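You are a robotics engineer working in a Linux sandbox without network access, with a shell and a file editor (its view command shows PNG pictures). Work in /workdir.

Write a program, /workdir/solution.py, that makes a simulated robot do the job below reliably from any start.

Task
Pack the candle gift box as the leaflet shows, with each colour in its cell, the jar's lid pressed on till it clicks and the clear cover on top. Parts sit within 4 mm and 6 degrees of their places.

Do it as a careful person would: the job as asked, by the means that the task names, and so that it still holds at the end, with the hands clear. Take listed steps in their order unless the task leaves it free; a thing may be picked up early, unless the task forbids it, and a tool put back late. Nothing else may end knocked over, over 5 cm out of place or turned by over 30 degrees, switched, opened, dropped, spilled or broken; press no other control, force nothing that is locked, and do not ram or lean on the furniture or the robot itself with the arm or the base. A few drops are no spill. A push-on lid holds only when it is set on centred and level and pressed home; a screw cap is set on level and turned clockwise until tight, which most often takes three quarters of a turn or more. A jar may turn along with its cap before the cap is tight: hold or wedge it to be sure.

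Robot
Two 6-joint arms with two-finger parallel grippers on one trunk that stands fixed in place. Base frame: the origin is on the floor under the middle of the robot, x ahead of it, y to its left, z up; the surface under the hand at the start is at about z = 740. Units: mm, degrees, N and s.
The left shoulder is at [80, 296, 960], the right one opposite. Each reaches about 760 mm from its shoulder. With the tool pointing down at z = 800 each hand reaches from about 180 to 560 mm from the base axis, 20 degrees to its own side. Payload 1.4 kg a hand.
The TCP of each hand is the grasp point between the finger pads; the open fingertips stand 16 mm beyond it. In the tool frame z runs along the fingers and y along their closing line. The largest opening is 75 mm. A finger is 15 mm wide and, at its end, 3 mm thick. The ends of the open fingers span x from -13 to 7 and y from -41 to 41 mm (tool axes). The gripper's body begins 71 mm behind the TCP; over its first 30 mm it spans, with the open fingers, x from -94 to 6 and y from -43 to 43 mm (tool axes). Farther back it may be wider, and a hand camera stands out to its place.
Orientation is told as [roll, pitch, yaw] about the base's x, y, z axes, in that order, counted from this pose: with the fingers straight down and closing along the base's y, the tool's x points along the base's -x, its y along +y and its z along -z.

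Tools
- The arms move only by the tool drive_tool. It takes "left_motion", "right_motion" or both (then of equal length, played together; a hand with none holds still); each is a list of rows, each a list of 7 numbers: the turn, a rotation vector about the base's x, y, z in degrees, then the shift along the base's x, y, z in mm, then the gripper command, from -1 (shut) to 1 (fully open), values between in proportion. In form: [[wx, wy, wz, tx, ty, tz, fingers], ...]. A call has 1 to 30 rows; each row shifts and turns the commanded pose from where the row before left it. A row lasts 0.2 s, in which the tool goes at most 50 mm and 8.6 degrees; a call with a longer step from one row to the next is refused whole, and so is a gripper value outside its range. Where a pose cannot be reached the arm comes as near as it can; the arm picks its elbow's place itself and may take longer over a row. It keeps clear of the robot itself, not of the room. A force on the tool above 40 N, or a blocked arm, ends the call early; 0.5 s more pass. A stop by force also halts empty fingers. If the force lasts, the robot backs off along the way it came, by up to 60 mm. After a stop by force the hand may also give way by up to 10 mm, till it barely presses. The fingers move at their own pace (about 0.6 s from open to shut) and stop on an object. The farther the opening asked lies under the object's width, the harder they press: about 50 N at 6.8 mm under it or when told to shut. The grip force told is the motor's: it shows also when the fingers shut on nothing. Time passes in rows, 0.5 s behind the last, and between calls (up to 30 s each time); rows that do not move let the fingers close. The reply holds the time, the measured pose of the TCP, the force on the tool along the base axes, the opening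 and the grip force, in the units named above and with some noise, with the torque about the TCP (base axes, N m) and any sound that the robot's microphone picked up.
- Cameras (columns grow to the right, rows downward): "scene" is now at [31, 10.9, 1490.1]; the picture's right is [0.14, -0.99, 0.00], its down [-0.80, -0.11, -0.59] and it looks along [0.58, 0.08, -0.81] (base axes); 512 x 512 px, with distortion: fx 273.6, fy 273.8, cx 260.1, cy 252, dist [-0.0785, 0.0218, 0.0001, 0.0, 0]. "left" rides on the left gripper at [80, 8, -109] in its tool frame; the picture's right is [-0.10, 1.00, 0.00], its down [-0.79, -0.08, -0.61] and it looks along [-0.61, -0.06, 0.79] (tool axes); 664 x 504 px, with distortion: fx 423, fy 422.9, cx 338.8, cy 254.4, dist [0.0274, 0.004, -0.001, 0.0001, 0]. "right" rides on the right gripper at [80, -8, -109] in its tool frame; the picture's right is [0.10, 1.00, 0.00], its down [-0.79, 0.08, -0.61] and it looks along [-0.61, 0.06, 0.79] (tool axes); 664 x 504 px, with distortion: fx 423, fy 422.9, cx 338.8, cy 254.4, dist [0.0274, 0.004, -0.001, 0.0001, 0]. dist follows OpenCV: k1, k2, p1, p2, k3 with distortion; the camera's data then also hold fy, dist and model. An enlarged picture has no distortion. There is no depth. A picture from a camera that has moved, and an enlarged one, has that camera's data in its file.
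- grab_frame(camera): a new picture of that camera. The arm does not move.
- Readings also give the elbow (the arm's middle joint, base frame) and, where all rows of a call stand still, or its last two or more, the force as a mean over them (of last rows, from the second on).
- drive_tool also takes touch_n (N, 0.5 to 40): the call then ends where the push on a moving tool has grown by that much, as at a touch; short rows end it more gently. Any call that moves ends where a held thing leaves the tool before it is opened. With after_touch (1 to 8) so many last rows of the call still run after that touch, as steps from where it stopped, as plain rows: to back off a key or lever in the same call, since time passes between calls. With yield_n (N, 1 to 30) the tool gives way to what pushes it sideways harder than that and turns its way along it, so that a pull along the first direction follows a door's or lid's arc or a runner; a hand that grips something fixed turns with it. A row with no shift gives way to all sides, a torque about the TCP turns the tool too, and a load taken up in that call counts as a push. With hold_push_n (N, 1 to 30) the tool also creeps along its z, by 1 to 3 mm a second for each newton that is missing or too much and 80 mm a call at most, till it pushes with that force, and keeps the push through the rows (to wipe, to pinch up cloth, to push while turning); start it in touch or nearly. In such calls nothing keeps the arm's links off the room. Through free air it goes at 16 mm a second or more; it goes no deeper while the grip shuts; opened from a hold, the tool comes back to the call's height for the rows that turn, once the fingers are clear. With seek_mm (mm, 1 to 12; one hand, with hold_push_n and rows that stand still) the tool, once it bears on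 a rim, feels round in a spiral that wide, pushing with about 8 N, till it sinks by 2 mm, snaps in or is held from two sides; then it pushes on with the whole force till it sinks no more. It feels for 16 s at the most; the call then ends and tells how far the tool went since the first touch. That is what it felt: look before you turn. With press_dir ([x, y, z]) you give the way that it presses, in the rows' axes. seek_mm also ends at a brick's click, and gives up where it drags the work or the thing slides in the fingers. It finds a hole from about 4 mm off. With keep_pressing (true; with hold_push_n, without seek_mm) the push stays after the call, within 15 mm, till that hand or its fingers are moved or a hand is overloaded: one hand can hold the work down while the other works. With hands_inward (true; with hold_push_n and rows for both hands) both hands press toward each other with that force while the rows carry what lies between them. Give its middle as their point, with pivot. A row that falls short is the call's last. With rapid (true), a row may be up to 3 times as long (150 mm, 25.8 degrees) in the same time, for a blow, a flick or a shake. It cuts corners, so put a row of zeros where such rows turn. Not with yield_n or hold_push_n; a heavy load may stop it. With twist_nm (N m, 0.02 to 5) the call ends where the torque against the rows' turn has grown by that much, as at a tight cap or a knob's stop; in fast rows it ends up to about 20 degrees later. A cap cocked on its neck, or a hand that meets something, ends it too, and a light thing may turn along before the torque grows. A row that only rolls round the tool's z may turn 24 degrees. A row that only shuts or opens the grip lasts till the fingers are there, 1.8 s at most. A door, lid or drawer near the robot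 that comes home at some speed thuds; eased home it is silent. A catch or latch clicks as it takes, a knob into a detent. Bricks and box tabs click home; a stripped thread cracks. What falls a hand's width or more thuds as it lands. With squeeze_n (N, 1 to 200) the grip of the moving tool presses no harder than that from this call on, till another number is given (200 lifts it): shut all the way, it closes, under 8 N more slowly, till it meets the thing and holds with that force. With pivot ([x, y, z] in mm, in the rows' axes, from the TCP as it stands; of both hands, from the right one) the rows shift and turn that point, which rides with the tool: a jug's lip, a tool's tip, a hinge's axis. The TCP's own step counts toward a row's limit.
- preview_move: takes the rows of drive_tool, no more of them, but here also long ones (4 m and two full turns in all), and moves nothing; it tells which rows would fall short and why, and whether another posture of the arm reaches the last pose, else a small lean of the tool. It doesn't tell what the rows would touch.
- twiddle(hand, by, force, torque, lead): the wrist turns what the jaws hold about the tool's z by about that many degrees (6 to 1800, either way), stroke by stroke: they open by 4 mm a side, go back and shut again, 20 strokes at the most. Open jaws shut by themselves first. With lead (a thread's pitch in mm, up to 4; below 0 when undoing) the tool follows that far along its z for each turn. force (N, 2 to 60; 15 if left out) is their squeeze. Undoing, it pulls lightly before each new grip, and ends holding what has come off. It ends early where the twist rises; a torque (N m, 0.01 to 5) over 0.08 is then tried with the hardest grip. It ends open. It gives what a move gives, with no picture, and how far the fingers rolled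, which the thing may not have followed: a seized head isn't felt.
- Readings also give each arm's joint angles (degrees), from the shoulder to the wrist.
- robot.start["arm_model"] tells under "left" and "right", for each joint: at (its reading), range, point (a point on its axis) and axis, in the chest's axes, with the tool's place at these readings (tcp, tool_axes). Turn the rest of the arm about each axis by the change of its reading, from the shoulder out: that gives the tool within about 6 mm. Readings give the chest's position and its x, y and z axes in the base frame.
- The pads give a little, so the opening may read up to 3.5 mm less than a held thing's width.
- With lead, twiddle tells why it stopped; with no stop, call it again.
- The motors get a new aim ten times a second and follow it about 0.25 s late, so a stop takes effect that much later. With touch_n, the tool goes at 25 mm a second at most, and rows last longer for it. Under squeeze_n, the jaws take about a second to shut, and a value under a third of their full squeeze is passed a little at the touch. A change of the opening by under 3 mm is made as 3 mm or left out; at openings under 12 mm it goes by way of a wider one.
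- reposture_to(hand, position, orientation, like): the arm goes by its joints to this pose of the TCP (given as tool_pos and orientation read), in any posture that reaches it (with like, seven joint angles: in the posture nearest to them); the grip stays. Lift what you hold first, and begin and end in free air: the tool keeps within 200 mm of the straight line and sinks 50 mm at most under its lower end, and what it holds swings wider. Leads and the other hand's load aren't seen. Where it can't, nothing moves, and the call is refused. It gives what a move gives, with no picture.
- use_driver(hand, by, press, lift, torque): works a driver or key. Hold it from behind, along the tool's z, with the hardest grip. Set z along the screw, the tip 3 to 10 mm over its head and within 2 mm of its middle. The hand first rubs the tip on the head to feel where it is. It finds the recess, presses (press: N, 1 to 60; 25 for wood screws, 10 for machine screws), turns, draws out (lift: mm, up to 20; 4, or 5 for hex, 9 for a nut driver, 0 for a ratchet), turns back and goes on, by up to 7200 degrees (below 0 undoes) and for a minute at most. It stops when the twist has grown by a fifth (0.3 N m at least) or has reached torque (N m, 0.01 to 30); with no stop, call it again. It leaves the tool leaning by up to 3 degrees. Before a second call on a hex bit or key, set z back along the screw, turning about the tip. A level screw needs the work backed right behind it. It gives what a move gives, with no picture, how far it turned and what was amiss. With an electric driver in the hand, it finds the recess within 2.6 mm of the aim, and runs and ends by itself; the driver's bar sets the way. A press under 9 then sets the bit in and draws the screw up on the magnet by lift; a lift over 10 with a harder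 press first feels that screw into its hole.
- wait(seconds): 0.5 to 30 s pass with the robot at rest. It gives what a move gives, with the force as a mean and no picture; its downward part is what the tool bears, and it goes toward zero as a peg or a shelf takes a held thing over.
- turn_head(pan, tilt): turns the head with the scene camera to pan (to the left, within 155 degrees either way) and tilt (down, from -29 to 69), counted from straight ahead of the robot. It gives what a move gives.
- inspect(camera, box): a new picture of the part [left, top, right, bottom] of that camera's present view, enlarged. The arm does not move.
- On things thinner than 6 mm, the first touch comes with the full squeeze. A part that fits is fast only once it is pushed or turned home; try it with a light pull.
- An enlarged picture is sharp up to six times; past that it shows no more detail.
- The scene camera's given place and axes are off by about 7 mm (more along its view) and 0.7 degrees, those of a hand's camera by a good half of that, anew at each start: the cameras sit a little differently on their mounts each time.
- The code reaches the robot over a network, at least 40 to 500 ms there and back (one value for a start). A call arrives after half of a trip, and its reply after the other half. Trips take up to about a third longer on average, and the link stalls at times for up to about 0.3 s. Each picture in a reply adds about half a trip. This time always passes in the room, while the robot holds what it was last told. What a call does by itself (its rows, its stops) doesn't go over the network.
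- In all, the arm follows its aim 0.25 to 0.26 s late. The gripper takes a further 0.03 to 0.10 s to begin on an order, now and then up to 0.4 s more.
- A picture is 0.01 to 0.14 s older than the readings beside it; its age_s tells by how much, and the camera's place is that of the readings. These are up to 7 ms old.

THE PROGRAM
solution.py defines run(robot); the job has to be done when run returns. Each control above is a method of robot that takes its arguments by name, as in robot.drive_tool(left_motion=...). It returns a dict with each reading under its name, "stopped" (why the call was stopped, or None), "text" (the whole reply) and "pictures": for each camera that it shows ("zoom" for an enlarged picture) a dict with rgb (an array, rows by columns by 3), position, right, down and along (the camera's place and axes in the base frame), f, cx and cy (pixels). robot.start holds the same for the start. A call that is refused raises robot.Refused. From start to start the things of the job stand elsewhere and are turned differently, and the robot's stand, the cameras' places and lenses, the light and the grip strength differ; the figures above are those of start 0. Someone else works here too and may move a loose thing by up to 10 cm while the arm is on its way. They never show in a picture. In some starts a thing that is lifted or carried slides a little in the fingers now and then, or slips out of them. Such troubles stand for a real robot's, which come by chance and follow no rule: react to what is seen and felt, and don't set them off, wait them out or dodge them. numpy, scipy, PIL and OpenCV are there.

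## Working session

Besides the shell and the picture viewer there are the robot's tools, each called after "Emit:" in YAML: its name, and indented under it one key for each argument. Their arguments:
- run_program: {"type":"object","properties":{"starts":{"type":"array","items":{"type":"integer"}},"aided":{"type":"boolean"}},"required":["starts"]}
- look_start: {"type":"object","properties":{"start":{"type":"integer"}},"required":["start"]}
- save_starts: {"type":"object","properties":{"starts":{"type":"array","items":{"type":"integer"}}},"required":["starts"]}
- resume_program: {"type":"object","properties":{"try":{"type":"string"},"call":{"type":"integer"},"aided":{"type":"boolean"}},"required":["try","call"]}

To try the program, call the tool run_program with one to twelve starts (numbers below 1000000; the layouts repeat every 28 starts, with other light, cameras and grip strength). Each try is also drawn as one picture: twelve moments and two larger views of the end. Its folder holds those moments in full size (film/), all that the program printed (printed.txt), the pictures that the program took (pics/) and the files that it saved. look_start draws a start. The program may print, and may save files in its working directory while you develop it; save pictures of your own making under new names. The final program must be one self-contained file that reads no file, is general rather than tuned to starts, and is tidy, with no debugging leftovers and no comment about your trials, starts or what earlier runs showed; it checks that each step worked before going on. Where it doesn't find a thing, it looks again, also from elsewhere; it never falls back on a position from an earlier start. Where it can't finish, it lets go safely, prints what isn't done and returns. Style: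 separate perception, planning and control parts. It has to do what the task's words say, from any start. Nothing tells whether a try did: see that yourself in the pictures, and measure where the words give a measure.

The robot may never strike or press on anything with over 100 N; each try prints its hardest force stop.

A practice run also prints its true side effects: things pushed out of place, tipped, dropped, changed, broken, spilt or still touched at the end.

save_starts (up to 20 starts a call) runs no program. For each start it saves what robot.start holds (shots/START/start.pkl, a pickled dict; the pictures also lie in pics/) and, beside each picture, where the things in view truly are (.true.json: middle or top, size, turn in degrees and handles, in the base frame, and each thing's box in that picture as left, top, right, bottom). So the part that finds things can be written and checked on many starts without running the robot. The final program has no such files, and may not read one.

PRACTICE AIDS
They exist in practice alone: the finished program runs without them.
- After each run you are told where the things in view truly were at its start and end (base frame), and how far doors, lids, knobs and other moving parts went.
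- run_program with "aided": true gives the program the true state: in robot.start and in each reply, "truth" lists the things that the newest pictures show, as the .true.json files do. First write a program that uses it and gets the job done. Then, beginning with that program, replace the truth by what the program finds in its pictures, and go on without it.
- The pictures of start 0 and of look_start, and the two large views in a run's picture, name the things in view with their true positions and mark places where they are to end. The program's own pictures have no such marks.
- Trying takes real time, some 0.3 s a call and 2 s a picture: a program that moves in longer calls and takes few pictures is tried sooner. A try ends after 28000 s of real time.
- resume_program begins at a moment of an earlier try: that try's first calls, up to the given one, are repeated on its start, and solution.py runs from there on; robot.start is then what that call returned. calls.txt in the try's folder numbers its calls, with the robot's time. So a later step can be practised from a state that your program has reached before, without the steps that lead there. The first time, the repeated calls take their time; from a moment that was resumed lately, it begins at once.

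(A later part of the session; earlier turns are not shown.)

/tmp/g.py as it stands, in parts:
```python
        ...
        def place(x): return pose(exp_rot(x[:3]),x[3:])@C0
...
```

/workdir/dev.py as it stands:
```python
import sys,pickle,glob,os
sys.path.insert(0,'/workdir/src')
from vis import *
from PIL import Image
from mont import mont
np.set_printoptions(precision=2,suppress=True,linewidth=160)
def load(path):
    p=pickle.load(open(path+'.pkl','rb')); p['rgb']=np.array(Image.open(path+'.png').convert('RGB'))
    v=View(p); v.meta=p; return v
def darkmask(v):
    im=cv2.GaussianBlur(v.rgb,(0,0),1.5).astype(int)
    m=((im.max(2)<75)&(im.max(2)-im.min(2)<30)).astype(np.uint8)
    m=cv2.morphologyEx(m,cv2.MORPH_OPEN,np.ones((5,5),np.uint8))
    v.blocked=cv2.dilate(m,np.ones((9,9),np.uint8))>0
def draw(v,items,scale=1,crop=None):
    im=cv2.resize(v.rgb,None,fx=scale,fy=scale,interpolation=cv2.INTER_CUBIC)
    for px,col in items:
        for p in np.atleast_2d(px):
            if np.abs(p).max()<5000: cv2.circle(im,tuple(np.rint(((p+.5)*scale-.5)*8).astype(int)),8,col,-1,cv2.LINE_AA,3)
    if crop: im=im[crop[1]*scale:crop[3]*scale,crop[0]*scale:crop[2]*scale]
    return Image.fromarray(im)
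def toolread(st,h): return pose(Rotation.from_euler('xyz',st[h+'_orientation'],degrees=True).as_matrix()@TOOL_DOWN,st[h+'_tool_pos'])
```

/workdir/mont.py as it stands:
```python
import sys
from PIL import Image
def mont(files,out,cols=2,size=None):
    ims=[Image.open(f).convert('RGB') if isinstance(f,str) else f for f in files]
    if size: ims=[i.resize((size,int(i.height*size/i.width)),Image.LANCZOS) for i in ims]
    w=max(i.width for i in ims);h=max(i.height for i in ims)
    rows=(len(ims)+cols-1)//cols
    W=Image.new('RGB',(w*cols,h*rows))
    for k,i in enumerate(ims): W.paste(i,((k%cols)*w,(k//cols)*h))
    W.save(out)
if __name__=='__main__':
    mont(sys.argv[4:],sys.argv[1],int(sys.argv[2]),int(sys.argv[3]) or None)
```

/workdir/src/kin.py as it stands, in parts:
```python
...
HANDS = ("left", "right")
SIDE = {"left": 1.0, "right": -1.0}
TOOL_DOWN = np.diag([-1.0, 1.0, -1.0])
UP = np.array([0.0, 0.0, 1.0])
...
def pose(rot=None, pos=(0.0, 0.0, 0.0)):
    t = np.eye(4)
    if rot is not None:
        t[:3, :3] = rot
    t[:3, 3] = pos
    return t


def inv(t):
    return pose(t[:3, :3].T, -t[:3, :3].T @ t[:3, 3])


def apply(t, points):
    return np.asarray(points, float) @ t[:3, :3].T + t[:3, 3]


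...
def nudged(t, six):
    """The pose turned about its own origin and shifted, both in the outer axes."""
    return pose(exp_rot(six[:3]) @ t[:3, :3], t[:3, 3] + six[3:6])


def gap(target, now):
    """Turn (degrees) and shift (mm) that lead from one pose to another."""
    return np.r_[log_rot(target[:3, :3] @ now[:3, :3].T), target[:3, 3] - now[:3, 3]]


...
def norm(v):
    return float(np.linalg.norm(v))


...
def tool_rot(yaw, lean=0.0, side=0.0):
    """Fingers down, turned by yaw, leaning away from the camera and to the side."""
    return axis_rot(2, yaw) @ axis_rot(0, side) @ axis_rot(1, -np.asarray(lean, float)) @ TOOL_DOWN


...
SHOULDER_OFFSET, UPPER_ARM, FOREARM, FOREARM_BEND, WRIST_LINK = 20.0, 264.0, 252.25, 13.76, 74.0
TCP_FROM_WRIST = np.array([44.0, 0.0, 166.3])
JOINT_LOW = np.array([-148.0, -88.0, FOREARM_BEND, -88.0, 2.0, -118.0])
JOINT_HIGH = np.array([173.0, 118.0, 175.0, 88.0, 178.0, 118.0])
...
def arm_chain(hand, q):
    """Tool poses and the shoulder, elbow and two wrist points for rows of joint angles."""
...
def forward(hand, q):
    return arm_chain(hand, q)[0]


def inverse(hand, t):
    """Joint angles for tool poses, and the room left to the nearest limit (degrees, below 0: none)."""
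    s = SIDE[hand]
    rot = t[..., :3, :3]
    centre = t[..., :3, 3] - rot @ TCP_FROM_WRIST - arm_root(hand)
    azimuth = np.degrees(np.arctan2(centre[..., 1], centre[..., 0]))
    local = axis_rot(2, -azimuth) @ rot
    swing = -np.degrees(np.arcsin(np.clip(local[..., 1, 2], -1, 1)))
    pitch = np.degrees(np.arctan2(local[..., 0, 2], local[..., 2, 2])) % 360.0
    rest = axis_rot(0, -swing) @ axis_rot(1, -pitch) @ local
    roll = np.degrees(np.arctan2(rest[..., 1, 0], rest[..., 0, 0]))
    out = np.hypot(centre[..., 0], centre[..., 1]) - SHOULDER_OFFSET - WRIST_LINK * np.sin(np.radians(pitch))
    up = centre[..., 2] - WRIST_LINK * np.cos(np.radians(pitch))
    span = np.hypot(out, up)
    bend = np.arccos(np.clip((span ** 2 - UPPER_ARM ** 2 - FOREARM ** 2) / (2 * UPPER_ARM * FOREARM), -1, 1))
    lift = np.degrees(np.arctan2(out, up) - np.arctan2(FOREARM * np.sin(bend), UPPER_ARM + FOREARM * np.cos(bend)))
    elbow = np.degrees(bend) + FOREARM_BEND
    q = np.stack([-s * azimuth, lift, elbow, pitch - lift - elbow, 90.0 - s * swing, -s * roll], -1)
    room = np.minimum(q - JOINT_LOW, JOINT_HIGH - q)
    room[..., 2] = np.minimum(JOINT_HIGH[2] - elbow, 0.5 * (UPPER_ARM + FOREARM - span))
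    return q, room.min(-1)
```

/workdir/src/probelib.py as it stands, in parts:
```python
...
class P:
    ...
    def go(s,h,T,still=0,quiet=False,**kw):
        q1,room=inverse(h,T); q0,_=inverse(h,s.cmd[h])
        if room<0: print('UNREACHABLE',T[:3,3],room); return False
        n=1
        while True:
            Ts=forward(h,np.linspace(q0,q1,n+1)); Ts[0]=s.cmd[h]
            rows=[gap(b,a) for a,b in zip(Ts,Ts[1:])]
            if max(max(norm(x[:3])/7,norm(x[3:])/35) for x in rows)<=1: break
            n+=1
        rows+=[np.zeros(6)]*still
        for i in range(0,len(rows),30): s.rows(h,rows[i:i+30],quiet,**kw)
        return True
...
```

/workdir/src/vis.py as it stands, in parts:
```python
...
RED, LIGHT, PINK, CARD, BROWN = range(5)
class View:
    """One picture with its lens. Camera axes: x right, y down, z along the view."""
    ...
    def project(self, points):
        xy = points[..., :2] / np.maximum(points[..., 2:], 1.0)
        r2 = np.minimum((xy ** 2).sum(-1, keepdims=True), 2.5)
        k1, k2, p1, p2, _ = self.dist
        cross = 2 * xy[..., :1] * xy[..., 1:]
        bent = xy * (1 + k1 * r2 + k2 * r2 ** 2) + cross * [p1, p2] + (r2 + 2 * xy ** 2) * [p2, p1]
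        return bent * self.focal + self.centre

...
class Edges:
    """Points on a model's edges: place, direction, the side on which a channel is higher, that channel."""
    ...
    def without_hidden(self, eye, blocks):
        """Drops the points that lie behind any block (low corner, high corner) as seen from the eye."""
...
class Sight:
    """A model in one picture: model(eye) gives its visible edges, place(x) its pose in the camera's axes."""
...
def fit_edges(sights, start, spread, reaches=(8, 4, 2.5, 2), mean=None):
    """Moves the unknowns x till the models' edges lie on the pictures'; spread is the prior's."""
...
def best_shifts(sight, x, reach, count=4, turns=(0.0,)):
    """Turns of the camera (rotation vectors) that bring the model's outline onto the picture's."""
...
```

View /tmp/m.png

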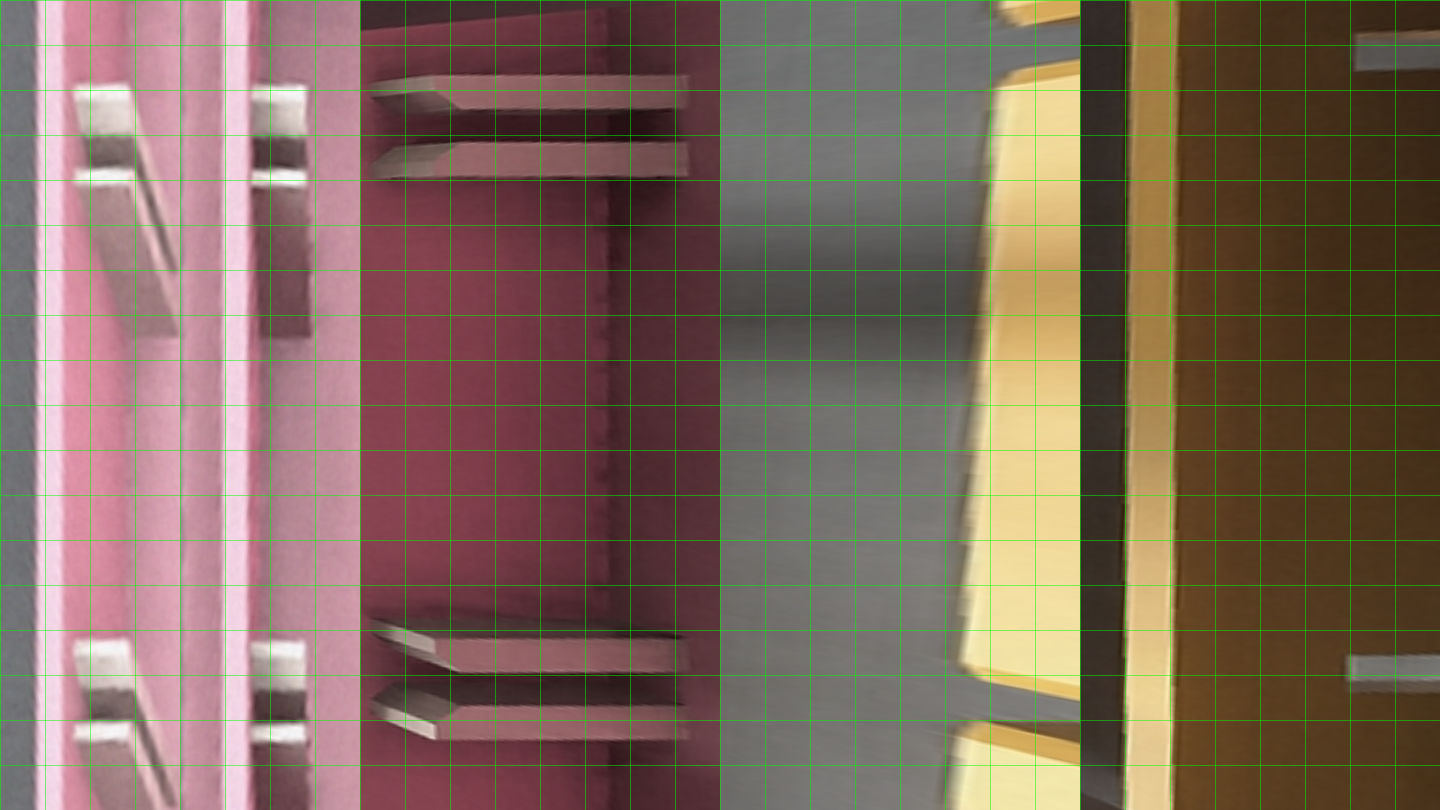

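```bash
cd /workdir
cat > src/models.py <<'E'
from vis import *

# ---------------------------------------------------------------- perception: the shapes of the parts
# Every part's frame has its origin under its middle, with z up.

BOARD_Z, TABLE_Z = 749.0, 740.0
FLANGE, BOX_OUT, BOX_IN = np.array([102.0, 96.0]), np.array([96.0, 90.0]), np.array([93.0, 87.0])
BOX_FLOOR, BOX_TOP, GUIDE_TOP = 4.0, 39.0, 32.0
PITCH = np.array([62.0, 58.0])
CARD_HEIGHT, CARD_HALF = 34.0, 1.5
CARD_LENGTH = {"short": 172.0, "long": 184.0}
FINGER_FRONT, FINGER_TIP = 6.5, 15.8
FULL_OPENING = 75.0


def box_blocks():
    blocks = [[[-FLANGE[0], -FLANGE[1], 0], [FLANGE[0], FLANGE[1], BOX_FLOOR]]]
    for axis in (0, 1):
        for sign in (1, -1):
            out, along = np.eye(3)[axis] * sign, np.eye(3)[1 - axis] * BOX_OUT[1 - axis]
            corners = np.array([out * BOX_IN[axis] - along, out * BOX_OUT[axis] + along + UP * BOX_TOP])
            blocks.append([corners.min(0), corners.max(0)])
    return blocks


def box_edges(eye, covers=()):
    """Rim, flange and floor lines of the box; covers are further blocks that hide them."""
    edges = Edges()
    for axis in (0, 1):
        for sign in (1, -1):
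            out, along = np.eye(3)[axis] * sign, np.eye(3)[1 - axis]
            lines = [(BOX_OUT, BOX_TOP, -out, RED), (BOX_IN, BOX_TOP, out, RED)]
            lines.append((FLANGE, 0.0, UP, PINK) if eye @ out > FLANGE[axis] else (FLANGE, BOX_FLOOR, -out, PINK))
            if eye @ out < BOX_IN[axis] - 10:
                lines.append((BOX_IN, BOX_FLOOR + 0.3, -out, RED))
            for half, z, high, kind in lines:
                middle = out * half[axis] + UP * z
                edges.line(middle - along * half[1 - axis], middle + along * half[1 - axis], high, kind,
                           8.0 if half is BOX_IN and z < BOX_TOP else 4.0)
    for x in PITCH[0] / 2 * np.array([1, -1]):
        for sign in (1, -1):
            if eye[1] * sign < BOX_IN[1] - 30:
                for dx, side in ((5.6, -1), (1.8, 1), (-1.8, -1), (-5.6, 1)):
                    foot = np.array([x + dx, sign * (BOX_IN[1] - 6), 0])
                    edges.line(foot + UP * 16, foot + UP * 28, [side, 0, 0], LIGHT, 3.0)
    return edges.without_hidden(eye, box_blocks() + list(covers))


def card_edges(eye, kind):
    """Outline and top face of a divider, with its length along x."""
    half = CARD_LENGTH[kind] / 2
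    slot = PITCH[1] / 2 if kind == "short" else PITCH[0] / 2
    whole, broken = [(-half, half)], [(-half, -slot - 5), (5 - slot, slot - 5), (slot + 5, half)]
    top, bottom = (broken, whole) if kind == "short" else (whole, broken)
    edges = Edges()
    for sign in (1, -1):
        y = sign * CARD_HALF
        facing = eye[1] * sign > CARD_HALF
        for a, b in top:
            edges.line([a, y, CARD_HEIGHT], [b, y, CARD_HEIGHT], [0, -sign, 0], LIGHT if facing else CARD, 3.0)
        for a, b in bottom if facing else []:
            edges.line([a, y, 0], [b, y, 0], UP, CARD, 3.0)
        x = sign * half
        if eye[0] * sign > half:
            for side in (1, -1):
                if eye[1] * side <= CARD_HALF:
                    edges.line([x, side * CARD_HALF, 1], [x, side * CARD_HALF, CARD_HEIGHT], [0, -side, 0], CARD, 1.5)
            edges.line([x, -0.6, 0], [x, 0.6, 0], UP, CARD, 0.2)
        else:
            if abs(eye[1]) > CARD_HALF:
                y = math.copysign(CARD_HALF, eye[1])
                edges.line([x, y, 1], [x, y, CARD_HEIGHT], [-sign, 0, 0], CARD, 1.5)
            edges.line([x, -0.6, CARD_HEIGHT], [x, 0.6, CARD_HEIGHT], [-sign, 0, 0], CARD, 0.2)
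    return edges


def finger_edges(opening):
    """Outline of the two fingers as the hand's camera sees it, in the tool frame."""
    outer = np.array([[FINGER_FRONT, 3.0, 13.3], [FINGER_FRONT, 8.05, -13.5], [FINGER_FRONT, 19.86, -41.2]])
    inner = np.array([[2.4, 0, FINGER_TIP], [-4.5, 0, FINGER_TIP], [-13.6, 0, 6.0], [-20.6, 0, -3.1]])
    edges = Edges()
    for sign in (1, -1):
        for curve, high in ((outer, [0, sign, 0]), (inner, [-1, 0, 1])):
            curve = (curve + [0, opening / 2, 0]) * [1, sign, 1]
            for a, b in zip(curve, curve[1:]):
                edges.line(a, b, high, LIGHT, 1.0)
    return edges


def finger_solids(opening):
    """Corner points of the convex pieces of both fingers, in the tool frame."""
    tip = [[6.5, 0, 15.8], [-4.5, 0, 15.8], [6.5, 3, 15.8], [-4.5, 3, 15.8], [6.5, 0, -13.5], [6.5, 8, -13.5], [-32, 0, -13.5]]
    root = [[6.5, 0, -13.5], [6.5, 8, -13.5], [-32, 0, -13.5], [6.5, 25, -52], [6.5, 25, -70], [6.5, 0, -70], [-60, 0, -43]]
    return [(np.array(piece, float) + [0, opening / 2, 0]) * [1, sign, 1] for piece in (tip, root) for sign in (1, -1)]


def block_out(view, solids, margin=4):
    """Marks the pixels covered by convex solids (points in the camera's axes) as unusable."""
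    mask = np.zeros((view.height, view.width), np.uint8)
    for points in solids:
        points = points[points[:, 2] > 5]
        if len(points) >= 3:
            pixels = np.clip(view.project(points), -4000, 4000).astype(np.int32)
            cv2.fillConvexPoly(mask, cv2.convexHull(pixels), 1)
    view.blocked = view.blocked | (cv2.dilate(mask, np.ones((2 * margin + 1,) * 2, np.uint8)) > 0)
E
cat > src/track.py <<'E'
from models import *

# ---------------------------------------------------------------- perception: where a hand truly is


def camera_mount(hand):
    s = SIDE[hand]
    axes = np.array([[-0.0975 * s, -0.787, -0.6092], [0.9952, -0.077 * s, -0.0597 * s], [0.0, -0.6121, 0.7908]])
    u, _, vt = np.linalg.svd(axes)
    return pose(u @ vt, (80.0, 7.8 * s, -109.2))


class HandTracker:
    """Kalman filter for what separates a hand's true pose from its readings.

    State: joint offsets, a shift of the whole arm, the camera's error on its mount, and the
    joints' momentary slack, which is forgotten as the arm moves on.
    """

    OFFSETS, SHIFT, MOUNT, SLACK = slice(0, 6), slice(6, 9), slice(9, 15), slice(15, 21)
    SLACK_SPREAD = np.array([0.1, 0.15, 0.15, 0.2, 0.15, 0.15])

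    def __init__(self, hand):
        self.hand = hand
        self.nominal = camera_mount(hand)
        self.x = np.zeros(21)
        spread = np.r_[0.8, 1.3, 1.0, 4.0, 3.0, 2.5, 8.0, 8.0, 8.0, 0.4, 0.4, 0.4, 3.5, 2.5, 4.5, self.SLACK_SPREAD]
        # The offsets turn the hand much but shift it little in the middle of its work.
        usual = inverse(hand, pose(tool_rot(0), (400.0, 220.0 * SIDE[hand], 850.0)))[0]
        link = np.eye(21)
        link[self.SHIFT, self.OFFSETS] = -(forward(hand, usual + np.eye(6))[:, :3, 3] - forward(hand, usual)[:3, 3]).T
        self.cov = link @ np.diag(spread ** 2) @ link.T

    def tool(self, q, x=None):
        x = self.x if x is None else x
        t = forward(self.hand, np.asarray(q) + x[self.OFFSETS] + x[self.SLACK])
        t[..., :3, 3] += x[self.SHIFT]
        return t

    def chain(self, q):
        t, points = arm_chain(self.hand, np.asarray(q) + self.x[self.OFFSETS] + self.x[self.SLACK])
        t[..., :3, 3] += self.x[self.SHIFT]
        return t, points + self.x[self.SHIFT]

    def mount(self, x=None):
        return nudged(self.nominal, (self.x if x is None else x)[self.MOUNT])

    def camera(self, q, x=None):
        return self.tool(q, x) @ self.mount(x)

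    def solve(self, tools):
        """The readings at which the hand truly has these poses, and the room left to the limits."""
        tools = np.array(tools, float)
        tools[..., :3, 3] -= self.x[self.SHIFT]
        q, stretch = inverse(self.hand, tools)
        q = q - self.x[self.OFFSETS] - self.x[self.SLACK]
        return q, np.minimum(stretch, joint_room(q))

    def moved(self, degrees):
        keep = math.exp(-degrees / 25.0)
        self.x[self.SLACK] *= keep
        self.cov[self.SLACK] *= keep
        self.cov[:, self.SLACK] *= keep
        self.cov[self.SLACK, self.SLACK] += np.diag(self.SLACK_SPREAD ** 2 * (1 - keep ** 2))

    def linearised(self, locate):
        """The pose locate(state), its slope over the state, and its covariance."""
        now = locate(self.x)
        slope = np.stack([gap(locate(self.x + 0.01 * e), now) / 0.01 for e in np.eye(len(self.x))], 1)
        return now, slope, slope @ self.cov @ slope.T + np.diag([1e-4] * 3 + [1e-3] * 3)

    def doubt(self, q):
        """Standard deviations of the tool's turn and place."""
        return np.sqrt(np.diag(self.linearised(lambda x: self.tool(q, x))[2]))

    def absorb(self, slope, spread, fit):
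        inverse_spread = np.linalg.inv(spread)
        gain = self.cov @ slope.T @ inverse_spread
        self.x = self.x + gain @ fit.x
        self.cov = self.cov - gain @ (spread - np.linalg.inv(inverse_spread + fit.info)) @ gain.T
        self.cov = (self.cov + self.cov.T) / 2

    def learn_mount(self, view, opening):
        """Finds the camera's place on the hand from the outline of the open fingers."""
        now, slope, spread = self.linearised(self.mount)
        sight = Sight(view, lambda eye: finger_edges(opening), lambda x: inv(nudged(now, x)), 1.5)
        starts = [np.r_[0, 0, 0, now[:3, :3] @ np.cross(np.radians(w), [0, 0, -150])]
                  for w in best_shifts(sight, np.zeros(6), 30, 3)]
        fits = [fit_edges([sight], x, spread, (16, 10, 6, 3, 2, 2)) for x in starts]
        fit = max(fits, key=lambda f: f.score, default=None)
        if fit is None or fit.share < 0.6:
            return False
        self.absorb(slope, spread, fit)
        return True

    def block_hand(self, view, opening):
        to_camera = inv(self.mount())
        rail = np.array([[x, y, z] for x in (-20, 8) for y in (-75, 75) for z in (-58, -90)], float)
        block_out(view, [apply(to_camera, s) for s in finger_solids(opening) + [rail]])

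    def learn_pose(self, view, q, things):
        """Corrects the state from known things (model, pose) in a picture taken at the readings q."""
        now, slope, spread = self.linearised(lambda x: self.camera(q, x))
        sights = [Sight(view, model, lambda x, t=t: inv(nudged(now, x)) @ t, 1.6) for model, t in things]
        lever = np.hstack([np.cross(np.eye(3), 200 * now[:3, 2]).T * math.pi / 180, np.eye(3)])
        blur = math.sqrt(np.trace(lever @ spread @ lever.T)) * view.focal[0] / 200
        fit = fit_edges(sights, np.zeros(6), spread, (6, 4, 2.5, 2, 2))
        if blur > 4 or fit.share < 0.5:
            turns = (-6, -3, 0, 3, 6) if blur > 15 else (0,)
            starts = best_shifts(sights[0], np.zeros(6), int(np.clip(2.5 * blur, 20, 90)), 8 if blur > 15 else 3, turns)
            fits = [fit_edges(sights, np.r_[-now[:3, :3] @ w, 0, 0, 0], spread, (12, 8, 5, 3, 2, 2)) for w in starts]
            fit = max(fits + [fit], key=lambda f: f.score - f.x @ np.linalg.solve(spread, f.x))
        fit.surprise = float(fit.x @ np.linalg.solve(spread, fit.x))
        fit.good = fit.score > 35 and fit.share > (0.62 if blur > 15 else 0.4) and fit.surprise < 60
        if fit.good:
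            self.absorb(slope, spread, fit)
        return fit
E
python3 - <<'E'
t=open('/workdir/src/kin.py').read()
t=t.replace('''    """Joint angles for tool poses, and the room left to the nearest limit (degrees, below 0: none)."""''','''    """Joint angles for tool poses, and the room left to the arm's full stretch (below 0: too far)."""''')
t=t.replace('''    room = np.minimum(q - JOINT_LOW, JOINT_HIGH - q)
    room[..., 2] = np.minimum(JOINT_HIGH[2] - elbow, 0.5 * (UPPER_ARM + FOREARM - span))
    return q, room.min(-1)
''','''    return q, UPPER_ARM + FOREARM - span


def joint_room(q):
    """Degrees left to the nearest joint limit."""
    return np.minimum(q - JOINT_LOW, JOINT_HIGH - q).min(-1)


def pose_slopes(locate, q):
    """How the pose locate(q) turns and shifts for a degree of each joint (6 by 6)."""
    poses = locate(q + 0.05 * np.vstack([np.zeros(6), np.eye(6)]))
    return np.stack([gap(t, poses[0]) for t in poses[1:]], 1) / 0.05
''')
t=t.replace("JOINT_LOW = np.array([-148.0, -88.0, FOREARM_BEND,","JOINT_LOW = np.array([-148.0, -88.0, 18.0,")
open('/workdir/src/kin.py','w').write(t)
t=open('/workdir/src/probelib.py').read()
t=t.replace("q1,room=inverse(h,T);","q1,room=inverse(h,T); room=min(room,joint_room(q1));")
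open('/workdir/src/probelib.py','w').write(t)
E
cat > src/ctl.py <<'E'
from track import *

# ---------------------------------------------------------------- control


class Blocked(Exception):
    """A move was cut short."""


class Arm:
    """Drives one arm along paths of joint readings, making up for its joints' friction."""

    FRICTION = np.array([0.3, 1.1, 0.7, 0.7, 0.65, 0.6])
    SCATTER = np.array([0.1, 0.25, 0.35, 0.2, 0.15, 0.15])
    FINE = [0, 3, 4, 5]

    def __init__(self, robot, hand):
        self.robot, self.hand = robot, hand
        self.tracker = HandTracker(hand)
        self.q = None
        self.fingers = 1.0
        self.read(robot.start)
        self.aim = self.q.copy()
        # Per joint: the aim's steady lead (sag) and its friction band, with their covariance.
        self.lead = np.stack([np.zeros(6), self.FRICTION], 1)
        self.lead_cov = np.array([np.diag([f * f, 0.1 * f * f]) for f in self.FRICTION])

    def read(self, reply):
        h = self.hand
        told = pose(Rotation.from_euler("xyz", reply[h + "_orientation"], degrees=True).as_matrix() @ TOOL_DOWN,
                    reply[h + "_tool_pos"])
        q = np.delete(np.array(reply[h + "_joint angles"], float), 2)
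        weight = np.array([20.0] * 3 + [10.0] * 3)
        slopes = pose_slopes(lambda at: forward(h, at), q) * weight[:, None]
        q += np.linalg.solve(slopes.T @ slopes + 100 * np.eye(6), slopes.T @ (gap(told, forward(h, q)) * weight))
        if self.q is not None:
            self.tracker.moved(np.abs(q - self.q).sum())
        self.q, self.reply = q, reply
        self.opening = float(reply[h + "_grip_width"])
        self.force = np.array(reply[h + "_contact_force"], float)

    @property
    def tool(self):
        return self.tracker.tool(self.q)

    @property
    def camera(self):
        return self.tracker.camera(self.q)

    def play(self, aims, **options):
        """Sends joint aims as rows of the tool's motion; tells whether all of them ran."""
        aims = np.clip(np.atleast_2d(aims), JOINT_LOW + 0.3, JOINT_HIGH - 0.3)
        poses = forward(self.hand, np.vstack([self.aim, aims]))
        rows = []
        for a, b in zip(poses, poses[1:]):
            step = gap(b, a)
            parts = max(1, math.ceil(max(norm(step[:3]) / 8.4, norm(step[3:]) / 49)))
            rows += [[float(v) for v in step / parts] + [self.fingers]] * parts
        for first in range(0, len(rows), 30):
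            self.read(self.robot.drive_tool(**{self.hand + "_motion": rows[first:first + 30]}, **options))
            if self.reply["stopped"] or "out of reach" in self.reply["text"]:
                self.lose_aim()
                return False
        self.aim = aims[-1]
        return True

    def lose_aim(self):
        """After a stop the robot's aim is somewhere near the readings."""
        self.aim = self.q + self.lead[:, 0]
        self.lead_cov[:, 0, 0] += self.FRICTION ** 2

    def learn_friction(self, goal, sense):
        self.lead_cov += np.einsum("j,ab->jab", self.FRICTION ** 2, np.diag([0.004, 0.002]))
        for j in np.flatnonzero(sense):
            row = np.array([1.0, sense[j]])
            miss = np.clip(goal[j] - self.q[j], -2.0, 2.0)
            gain = self.lead_cov[j] @ row / (row @ self.lead_cov[j] @ row + self.SCATTER[j] ** 2)
            self.lead[j] += gain * miss
            self.lead_cov[j] -= np.outer(gain, row @ self.lead_cov[j])
        self.lead[:, 1] = np.clip(self.lead[:, 1], 0.4 * self.FRICTION, 2.5 * self.FRICTION)

    def follow(self, path, pace=30.0, free=True, **options):
        """Goes through the path at pace mm a row and leaves the joints at rest; free: nothing is touched."""
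        path = np.vstack([self.q, path])
        poses = forward(self.hand, path)
        steps = np.array([gap(b, a) for a, b in zip(poses, poses[1:])])
        length = np.r_[0, np.cumsum(np.max([np.linalg.norm(steps[:, 3:], axis=1), 4.5 * np.linalg.norm(steps[:, :3], axis=1),
                                            3.5 * np.abs(np.diff(path, axis=0)).max(1)], 0))]
        count = math.ceil(length[-1] / pace + 1e-6)
        speeds = np.r_[0.4, 0.8, np.ones(count - 2), 0.6, 0.25] if count > 2 else np.ones(count)
        marks = np.cumsum(speeds) / speeds.sum() * length[-1]
        points = np.stack([np.interp(marks, length, path[:, j]) for j in range(6)], 1)
        change = np.diff(np.vstack([self.q, points]), axis=0)
        sense = np.sign(change) * (np.abs(change) > 0.02) * (np.abs(change).sum(0) > 0.04)
        aims = points + self.lead[:, 0] + self.lead[:, 1] * sense
        done = self.play(np.vstack([aims, aims[-1], aims[-1], points[-1] + self.lead[:, 0]]), **options)
        if done and free:
            self.learn_friction(points[-1], sense[-1])
        return done

    def line(self, target, spacing=8.0):
        """The readings along a straight way to a true pose."""
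        now = self.tool
        step = gap(target, now)
        count = max(1, math.ceil(max(norm(step[3:]), 4 * norm(step[:3])) / spacing))
        path, room = self.tracker.solve([nudged(now, step * (i + 1) / count) for i in range(count)])
        if room[-1] < -0.5:
            raise Blocked("the %s hand cannot reach its aim" % self.hand)
        return path

    def go(self, target, pace=12.0, **options):
        return self.follow(self.line(target), pace, **options)

    def miss(self, target, at):
        return gap(target @ pose(None, at), self.tool @ pose(None, at))

    def settle(self, target, tolerance, at=(0.0, 0.0, 0.0), tries=6, free=True):
        """Brings the tool's point `at` within the tolerance (turn, shift; base axes) of its target.

        The shoulder and elbow slip in jumps, so the finer joints do the work wherever they can.
        """
        tolerance = np.asarray(tolerance, float)
        for _ in range(tries):
            miss = self.miss(target, at) / tolerance
            if np.abs(miss).max() <= 1:
                return True
            slopes = pose_slopes(lambda q: self.tracker.tool(q) @ pose(None, at), self.q) / tolerance[:, None]
            for joints in (self.FINE, self.FINE + [1], list(range(6))):
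                step = np.zeros(6)
                part = slopes[:, joints]
                step[joints] = np.linalg.solve(part.T @ part + 0.02 * np.eye(len(joints)), part.T @ miss)
                if np.abs(miss - slopes @ step).max() < 0.75:
                    break
            step[np.abs(slopes * step).max(0) < 0.25] = 0
            if not self.follow(self.q + step, 8.0, free):
                return False
        return bool(np.abs(self.miss(target, at) / tolerance).max() <= 1)

    def grip(self, opening, squeeze=None, rows=2):
        """Sets the fingers' opening (0 shuts them) with the arm at rest."""
        self.fingers = float(np.clip(2 * opening / FULL_OPENING - 1, -1, 1))
        options = {} if squeeze is None else {"squeeze_n": squeeze}
        self.play([self.aim] * rows, **options)

    def look(self, box=None):
        """A picture of the hand's camera with the fingers blocked out."""
        view = take_picture(self.robot, self.hand, box)
        self.tracker.block_hand(view, self.opening)
        return view


def take_picture(robot, camera, box=None):
    if box is None:
        return View(robot.grab_frame(camera=camera)["pictures"][camera])
    return View(robot.inspect(camera=camera, box=[int(v) for v in box])["pictures"]["zoom"])
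E
cat > /tmp/t1.py <<'E'
import sys;sys.path.insert(0,'/workdir')
from dev import *
from track import *
import time
for run in ('007_start10','007_start4'):
  bx,by=pickle.load(open(f'/workdir/runs/{run}/box.pkl','rb')); B=pose(None,(bx,by,749))
  for h in HANDS:
    tr=HandTracker(h); print(run,h,tr.learn_mount(load(f'/workdir/runs/{run}/f{h[0]}0'),74.9),tr.x[9:15]); out=[]; t0=time.time()
    for f in sorted(glob.glob(f'/workdir/runs/{run}/{h[0]}[0-9]*.pkl')):
        v=load(f[:-4]); q=inverse(h,toolread(v.meta['st'],h))[0]; tr.moved(50); tr.block_hand(v,75); T0=tr.tool(q)
        fit=tr.learn_pose(v,q,[(box_edges,B)]); g=gap(tr.tool(q),T0)
        out.append('%s%.2f/%.0f/%.1f/%.1f'%('' if fit.good else '!',fit.share,fit.surprise,norm(g[:3]),norm(g[3:])))
    print(' '.join(out)); print(tr.x[:15],tr.doubt(q),time.time()-t0)
E
python3 /tmp/t1.py
```

```text
007_start10 left True [ 0.02 -0.05 -0.1   0.98  1.21 -0.17]
0.78/0/0.9/2.9 0.73/4/0.8/3.6 0.82/2/0.3/1.3 0.77/1/0.2/1.4 0.76/2/0.1/1.2 0.69/2/0.2/1.4 0.69/1/0.1/1.0 0.70/1/0.2/0.9 0.70/1/0.2/1.1 0.76/7/0.5/2.2 0.77/4/0.3/1.3 0.74/4/0.4/2.1 0.74/0/0.1/0.5 0.61/3/0.3/2.6 0.67/3/0.2/2.2 0.64/5/0.3/2.2 0.85/2/0.2/0.7 0.71/3/0.2/1.9 0.72/4/0.3/2.2 0.71/2/0.2/1.8 0.74/2/0.2/1.1 0.66/3/0.2/1.2 0.67/3/0.3/0.9 0.66/2/0.2/1.2 0.75/5/0.3/2.0 0.82/1/0.1/0.5 0.76/1/0.2/0.7 0.75/1/0.2/0.7
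[ 0.02  0.62  0.44  0.17  0.45 -0.11  3.36  0.99  5.73 -0.13 -0.22 -0.36  1.31  0.49 -0.01] [0.09 0.08 0.19 0.21 0.25 0.35] 5.624333381652832
007_start10 right True [-0.26  0.11 -0.11 -0.51  2.71 -1.28]
0.83/2/4.1/3.0 0.68/3/0.5/2.7 0.82/1/0.2/0.9 0.74/1/0.1/1.3 0.70/3/0.3/1.7 0.75/1/0.1/0.3 0.75/3/0.3/1.5 0.73/1/0.2/0.8 0.79/3/0.3/2.1 0.76/1/0.2/1.0 0.67/2/0.2/1.5 0.81/1/0.2/1.3 0.72/3/0.3/1.4 0.77/1/0.2/1.1 0.78/2/0.1/1.1 0.78/3/0.2/1.8 0.82/1/0.2/1.0 0.65/2/0.2/1.6 0.79/3/0.3/1.8 0.74/1/0.2/0.9 0.79/3/0.3/1.7 0.74/3/0.2/1.5 0.75/1/0.2/1.2 0.71/2/0.2/1.2 0.85/1/0.1/0.8 0.76/4/0.3/1.6 0.70/1/0.2/1.0 0.90/2/0.2/1.4
[ 0.44  0.15  0.34 -0.27  1.88 -2.81 -0.49  3.21  3.63 -0.35  0.11 -0.25 -0.57  2.28 -1.23] [0.09 0.08 0.18 0.23 0.25 0.41] 5.79665207862854
007_start4 left True [-0.02  0.36 -0.18 -0.74  2.43 -6.23]
0.80/3/5.5/11.1 0.73/7/0.3/4.3 0.82/3/0.4/1.9 0.76/3/0.3/2.0 0.76/1/0.2/1.2 0.71/1/0.1/1.1 0.72/1/0.1/0.6 0.67/5/0.2/2.2 0.72/4/0.3/1.8 0.75/5/0.4/1.7 0.78/2/0.4/2.0 0.74/0/0.1/0.5 0.64/6/0.3/3.0 0.86/1/0.2/0.9 0.86/3/0.2/1.5 0.83/1/0.1/0.9 0.65/6/0.4/2.5 0.72/3/0.2/1.8 0.77/2/0.2/1.9 0.75/2/0.2/1.0 0.56/2/0.2/1.2 0.74/4/0.3/1.9 0.77/1/0.2/1.2 0.78/1/0.2/0.9 0.78/3/0.3/1.3 0.83/0/0.1/0.6 0.73/1/0.1/0.7 0.76/2/0.3/1.2
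[ 0.58  0.43  0.42  3.17  3.63  0.7  13.93 -4.48  2.16 -0.09  0.5  -0.27 -1.    2.15 -6.27] [0.09 0.09 0.18 0.23 0.25 0.35] 5.5827956199646
007_start4 right True [-0.3   0.01  0.18  0.81 -0.94 -0.33]
!0.38/16/0.0/0.0 0.85/4/7.2/14.9 0.75/5/0.1/3.8 0.77/6/0.4/2.8 0.87/3/0.2/2.1 0.62/8/0.3/2.8 0.66/5/0.2/2.0 0.64/1/0.2/0.7 0.79/2/0.2/1.5 0.73/3/0.3/1.4 0.76/5/0.6/2.5 0.61/3/0.5/2.2 0.74/1/0.2/1.0 0.79/6/0.4/2.2 0.82/1/0.1/0.8 0.78/5/0.2/1.9 0.71/4/0.1/1.5 0.74/2/0.1/1.3 0.80/8/0.3/2.6 0.73/9/0.5/2.3 0.78/1/0.1/0.6 0.77/4/0.4/1.7 0.79/1/0.1/0.7 0.74/2/0.1/1.1 0.79/4/0.1/1.5 0.82/3/0.3/1.6 0.70/1/0.1/0.9 0.86/3/0.3/1.3
[-0.9   1.08 -0.76  7.16 -0.94 -1.29 23.68 -1.57 -3.94 -0.29 -0.1   0.14  0.94 -0.97 -0.14] [0.08 0.1  0.18 0.21 0.15 0.32] 5.357997894287109
```

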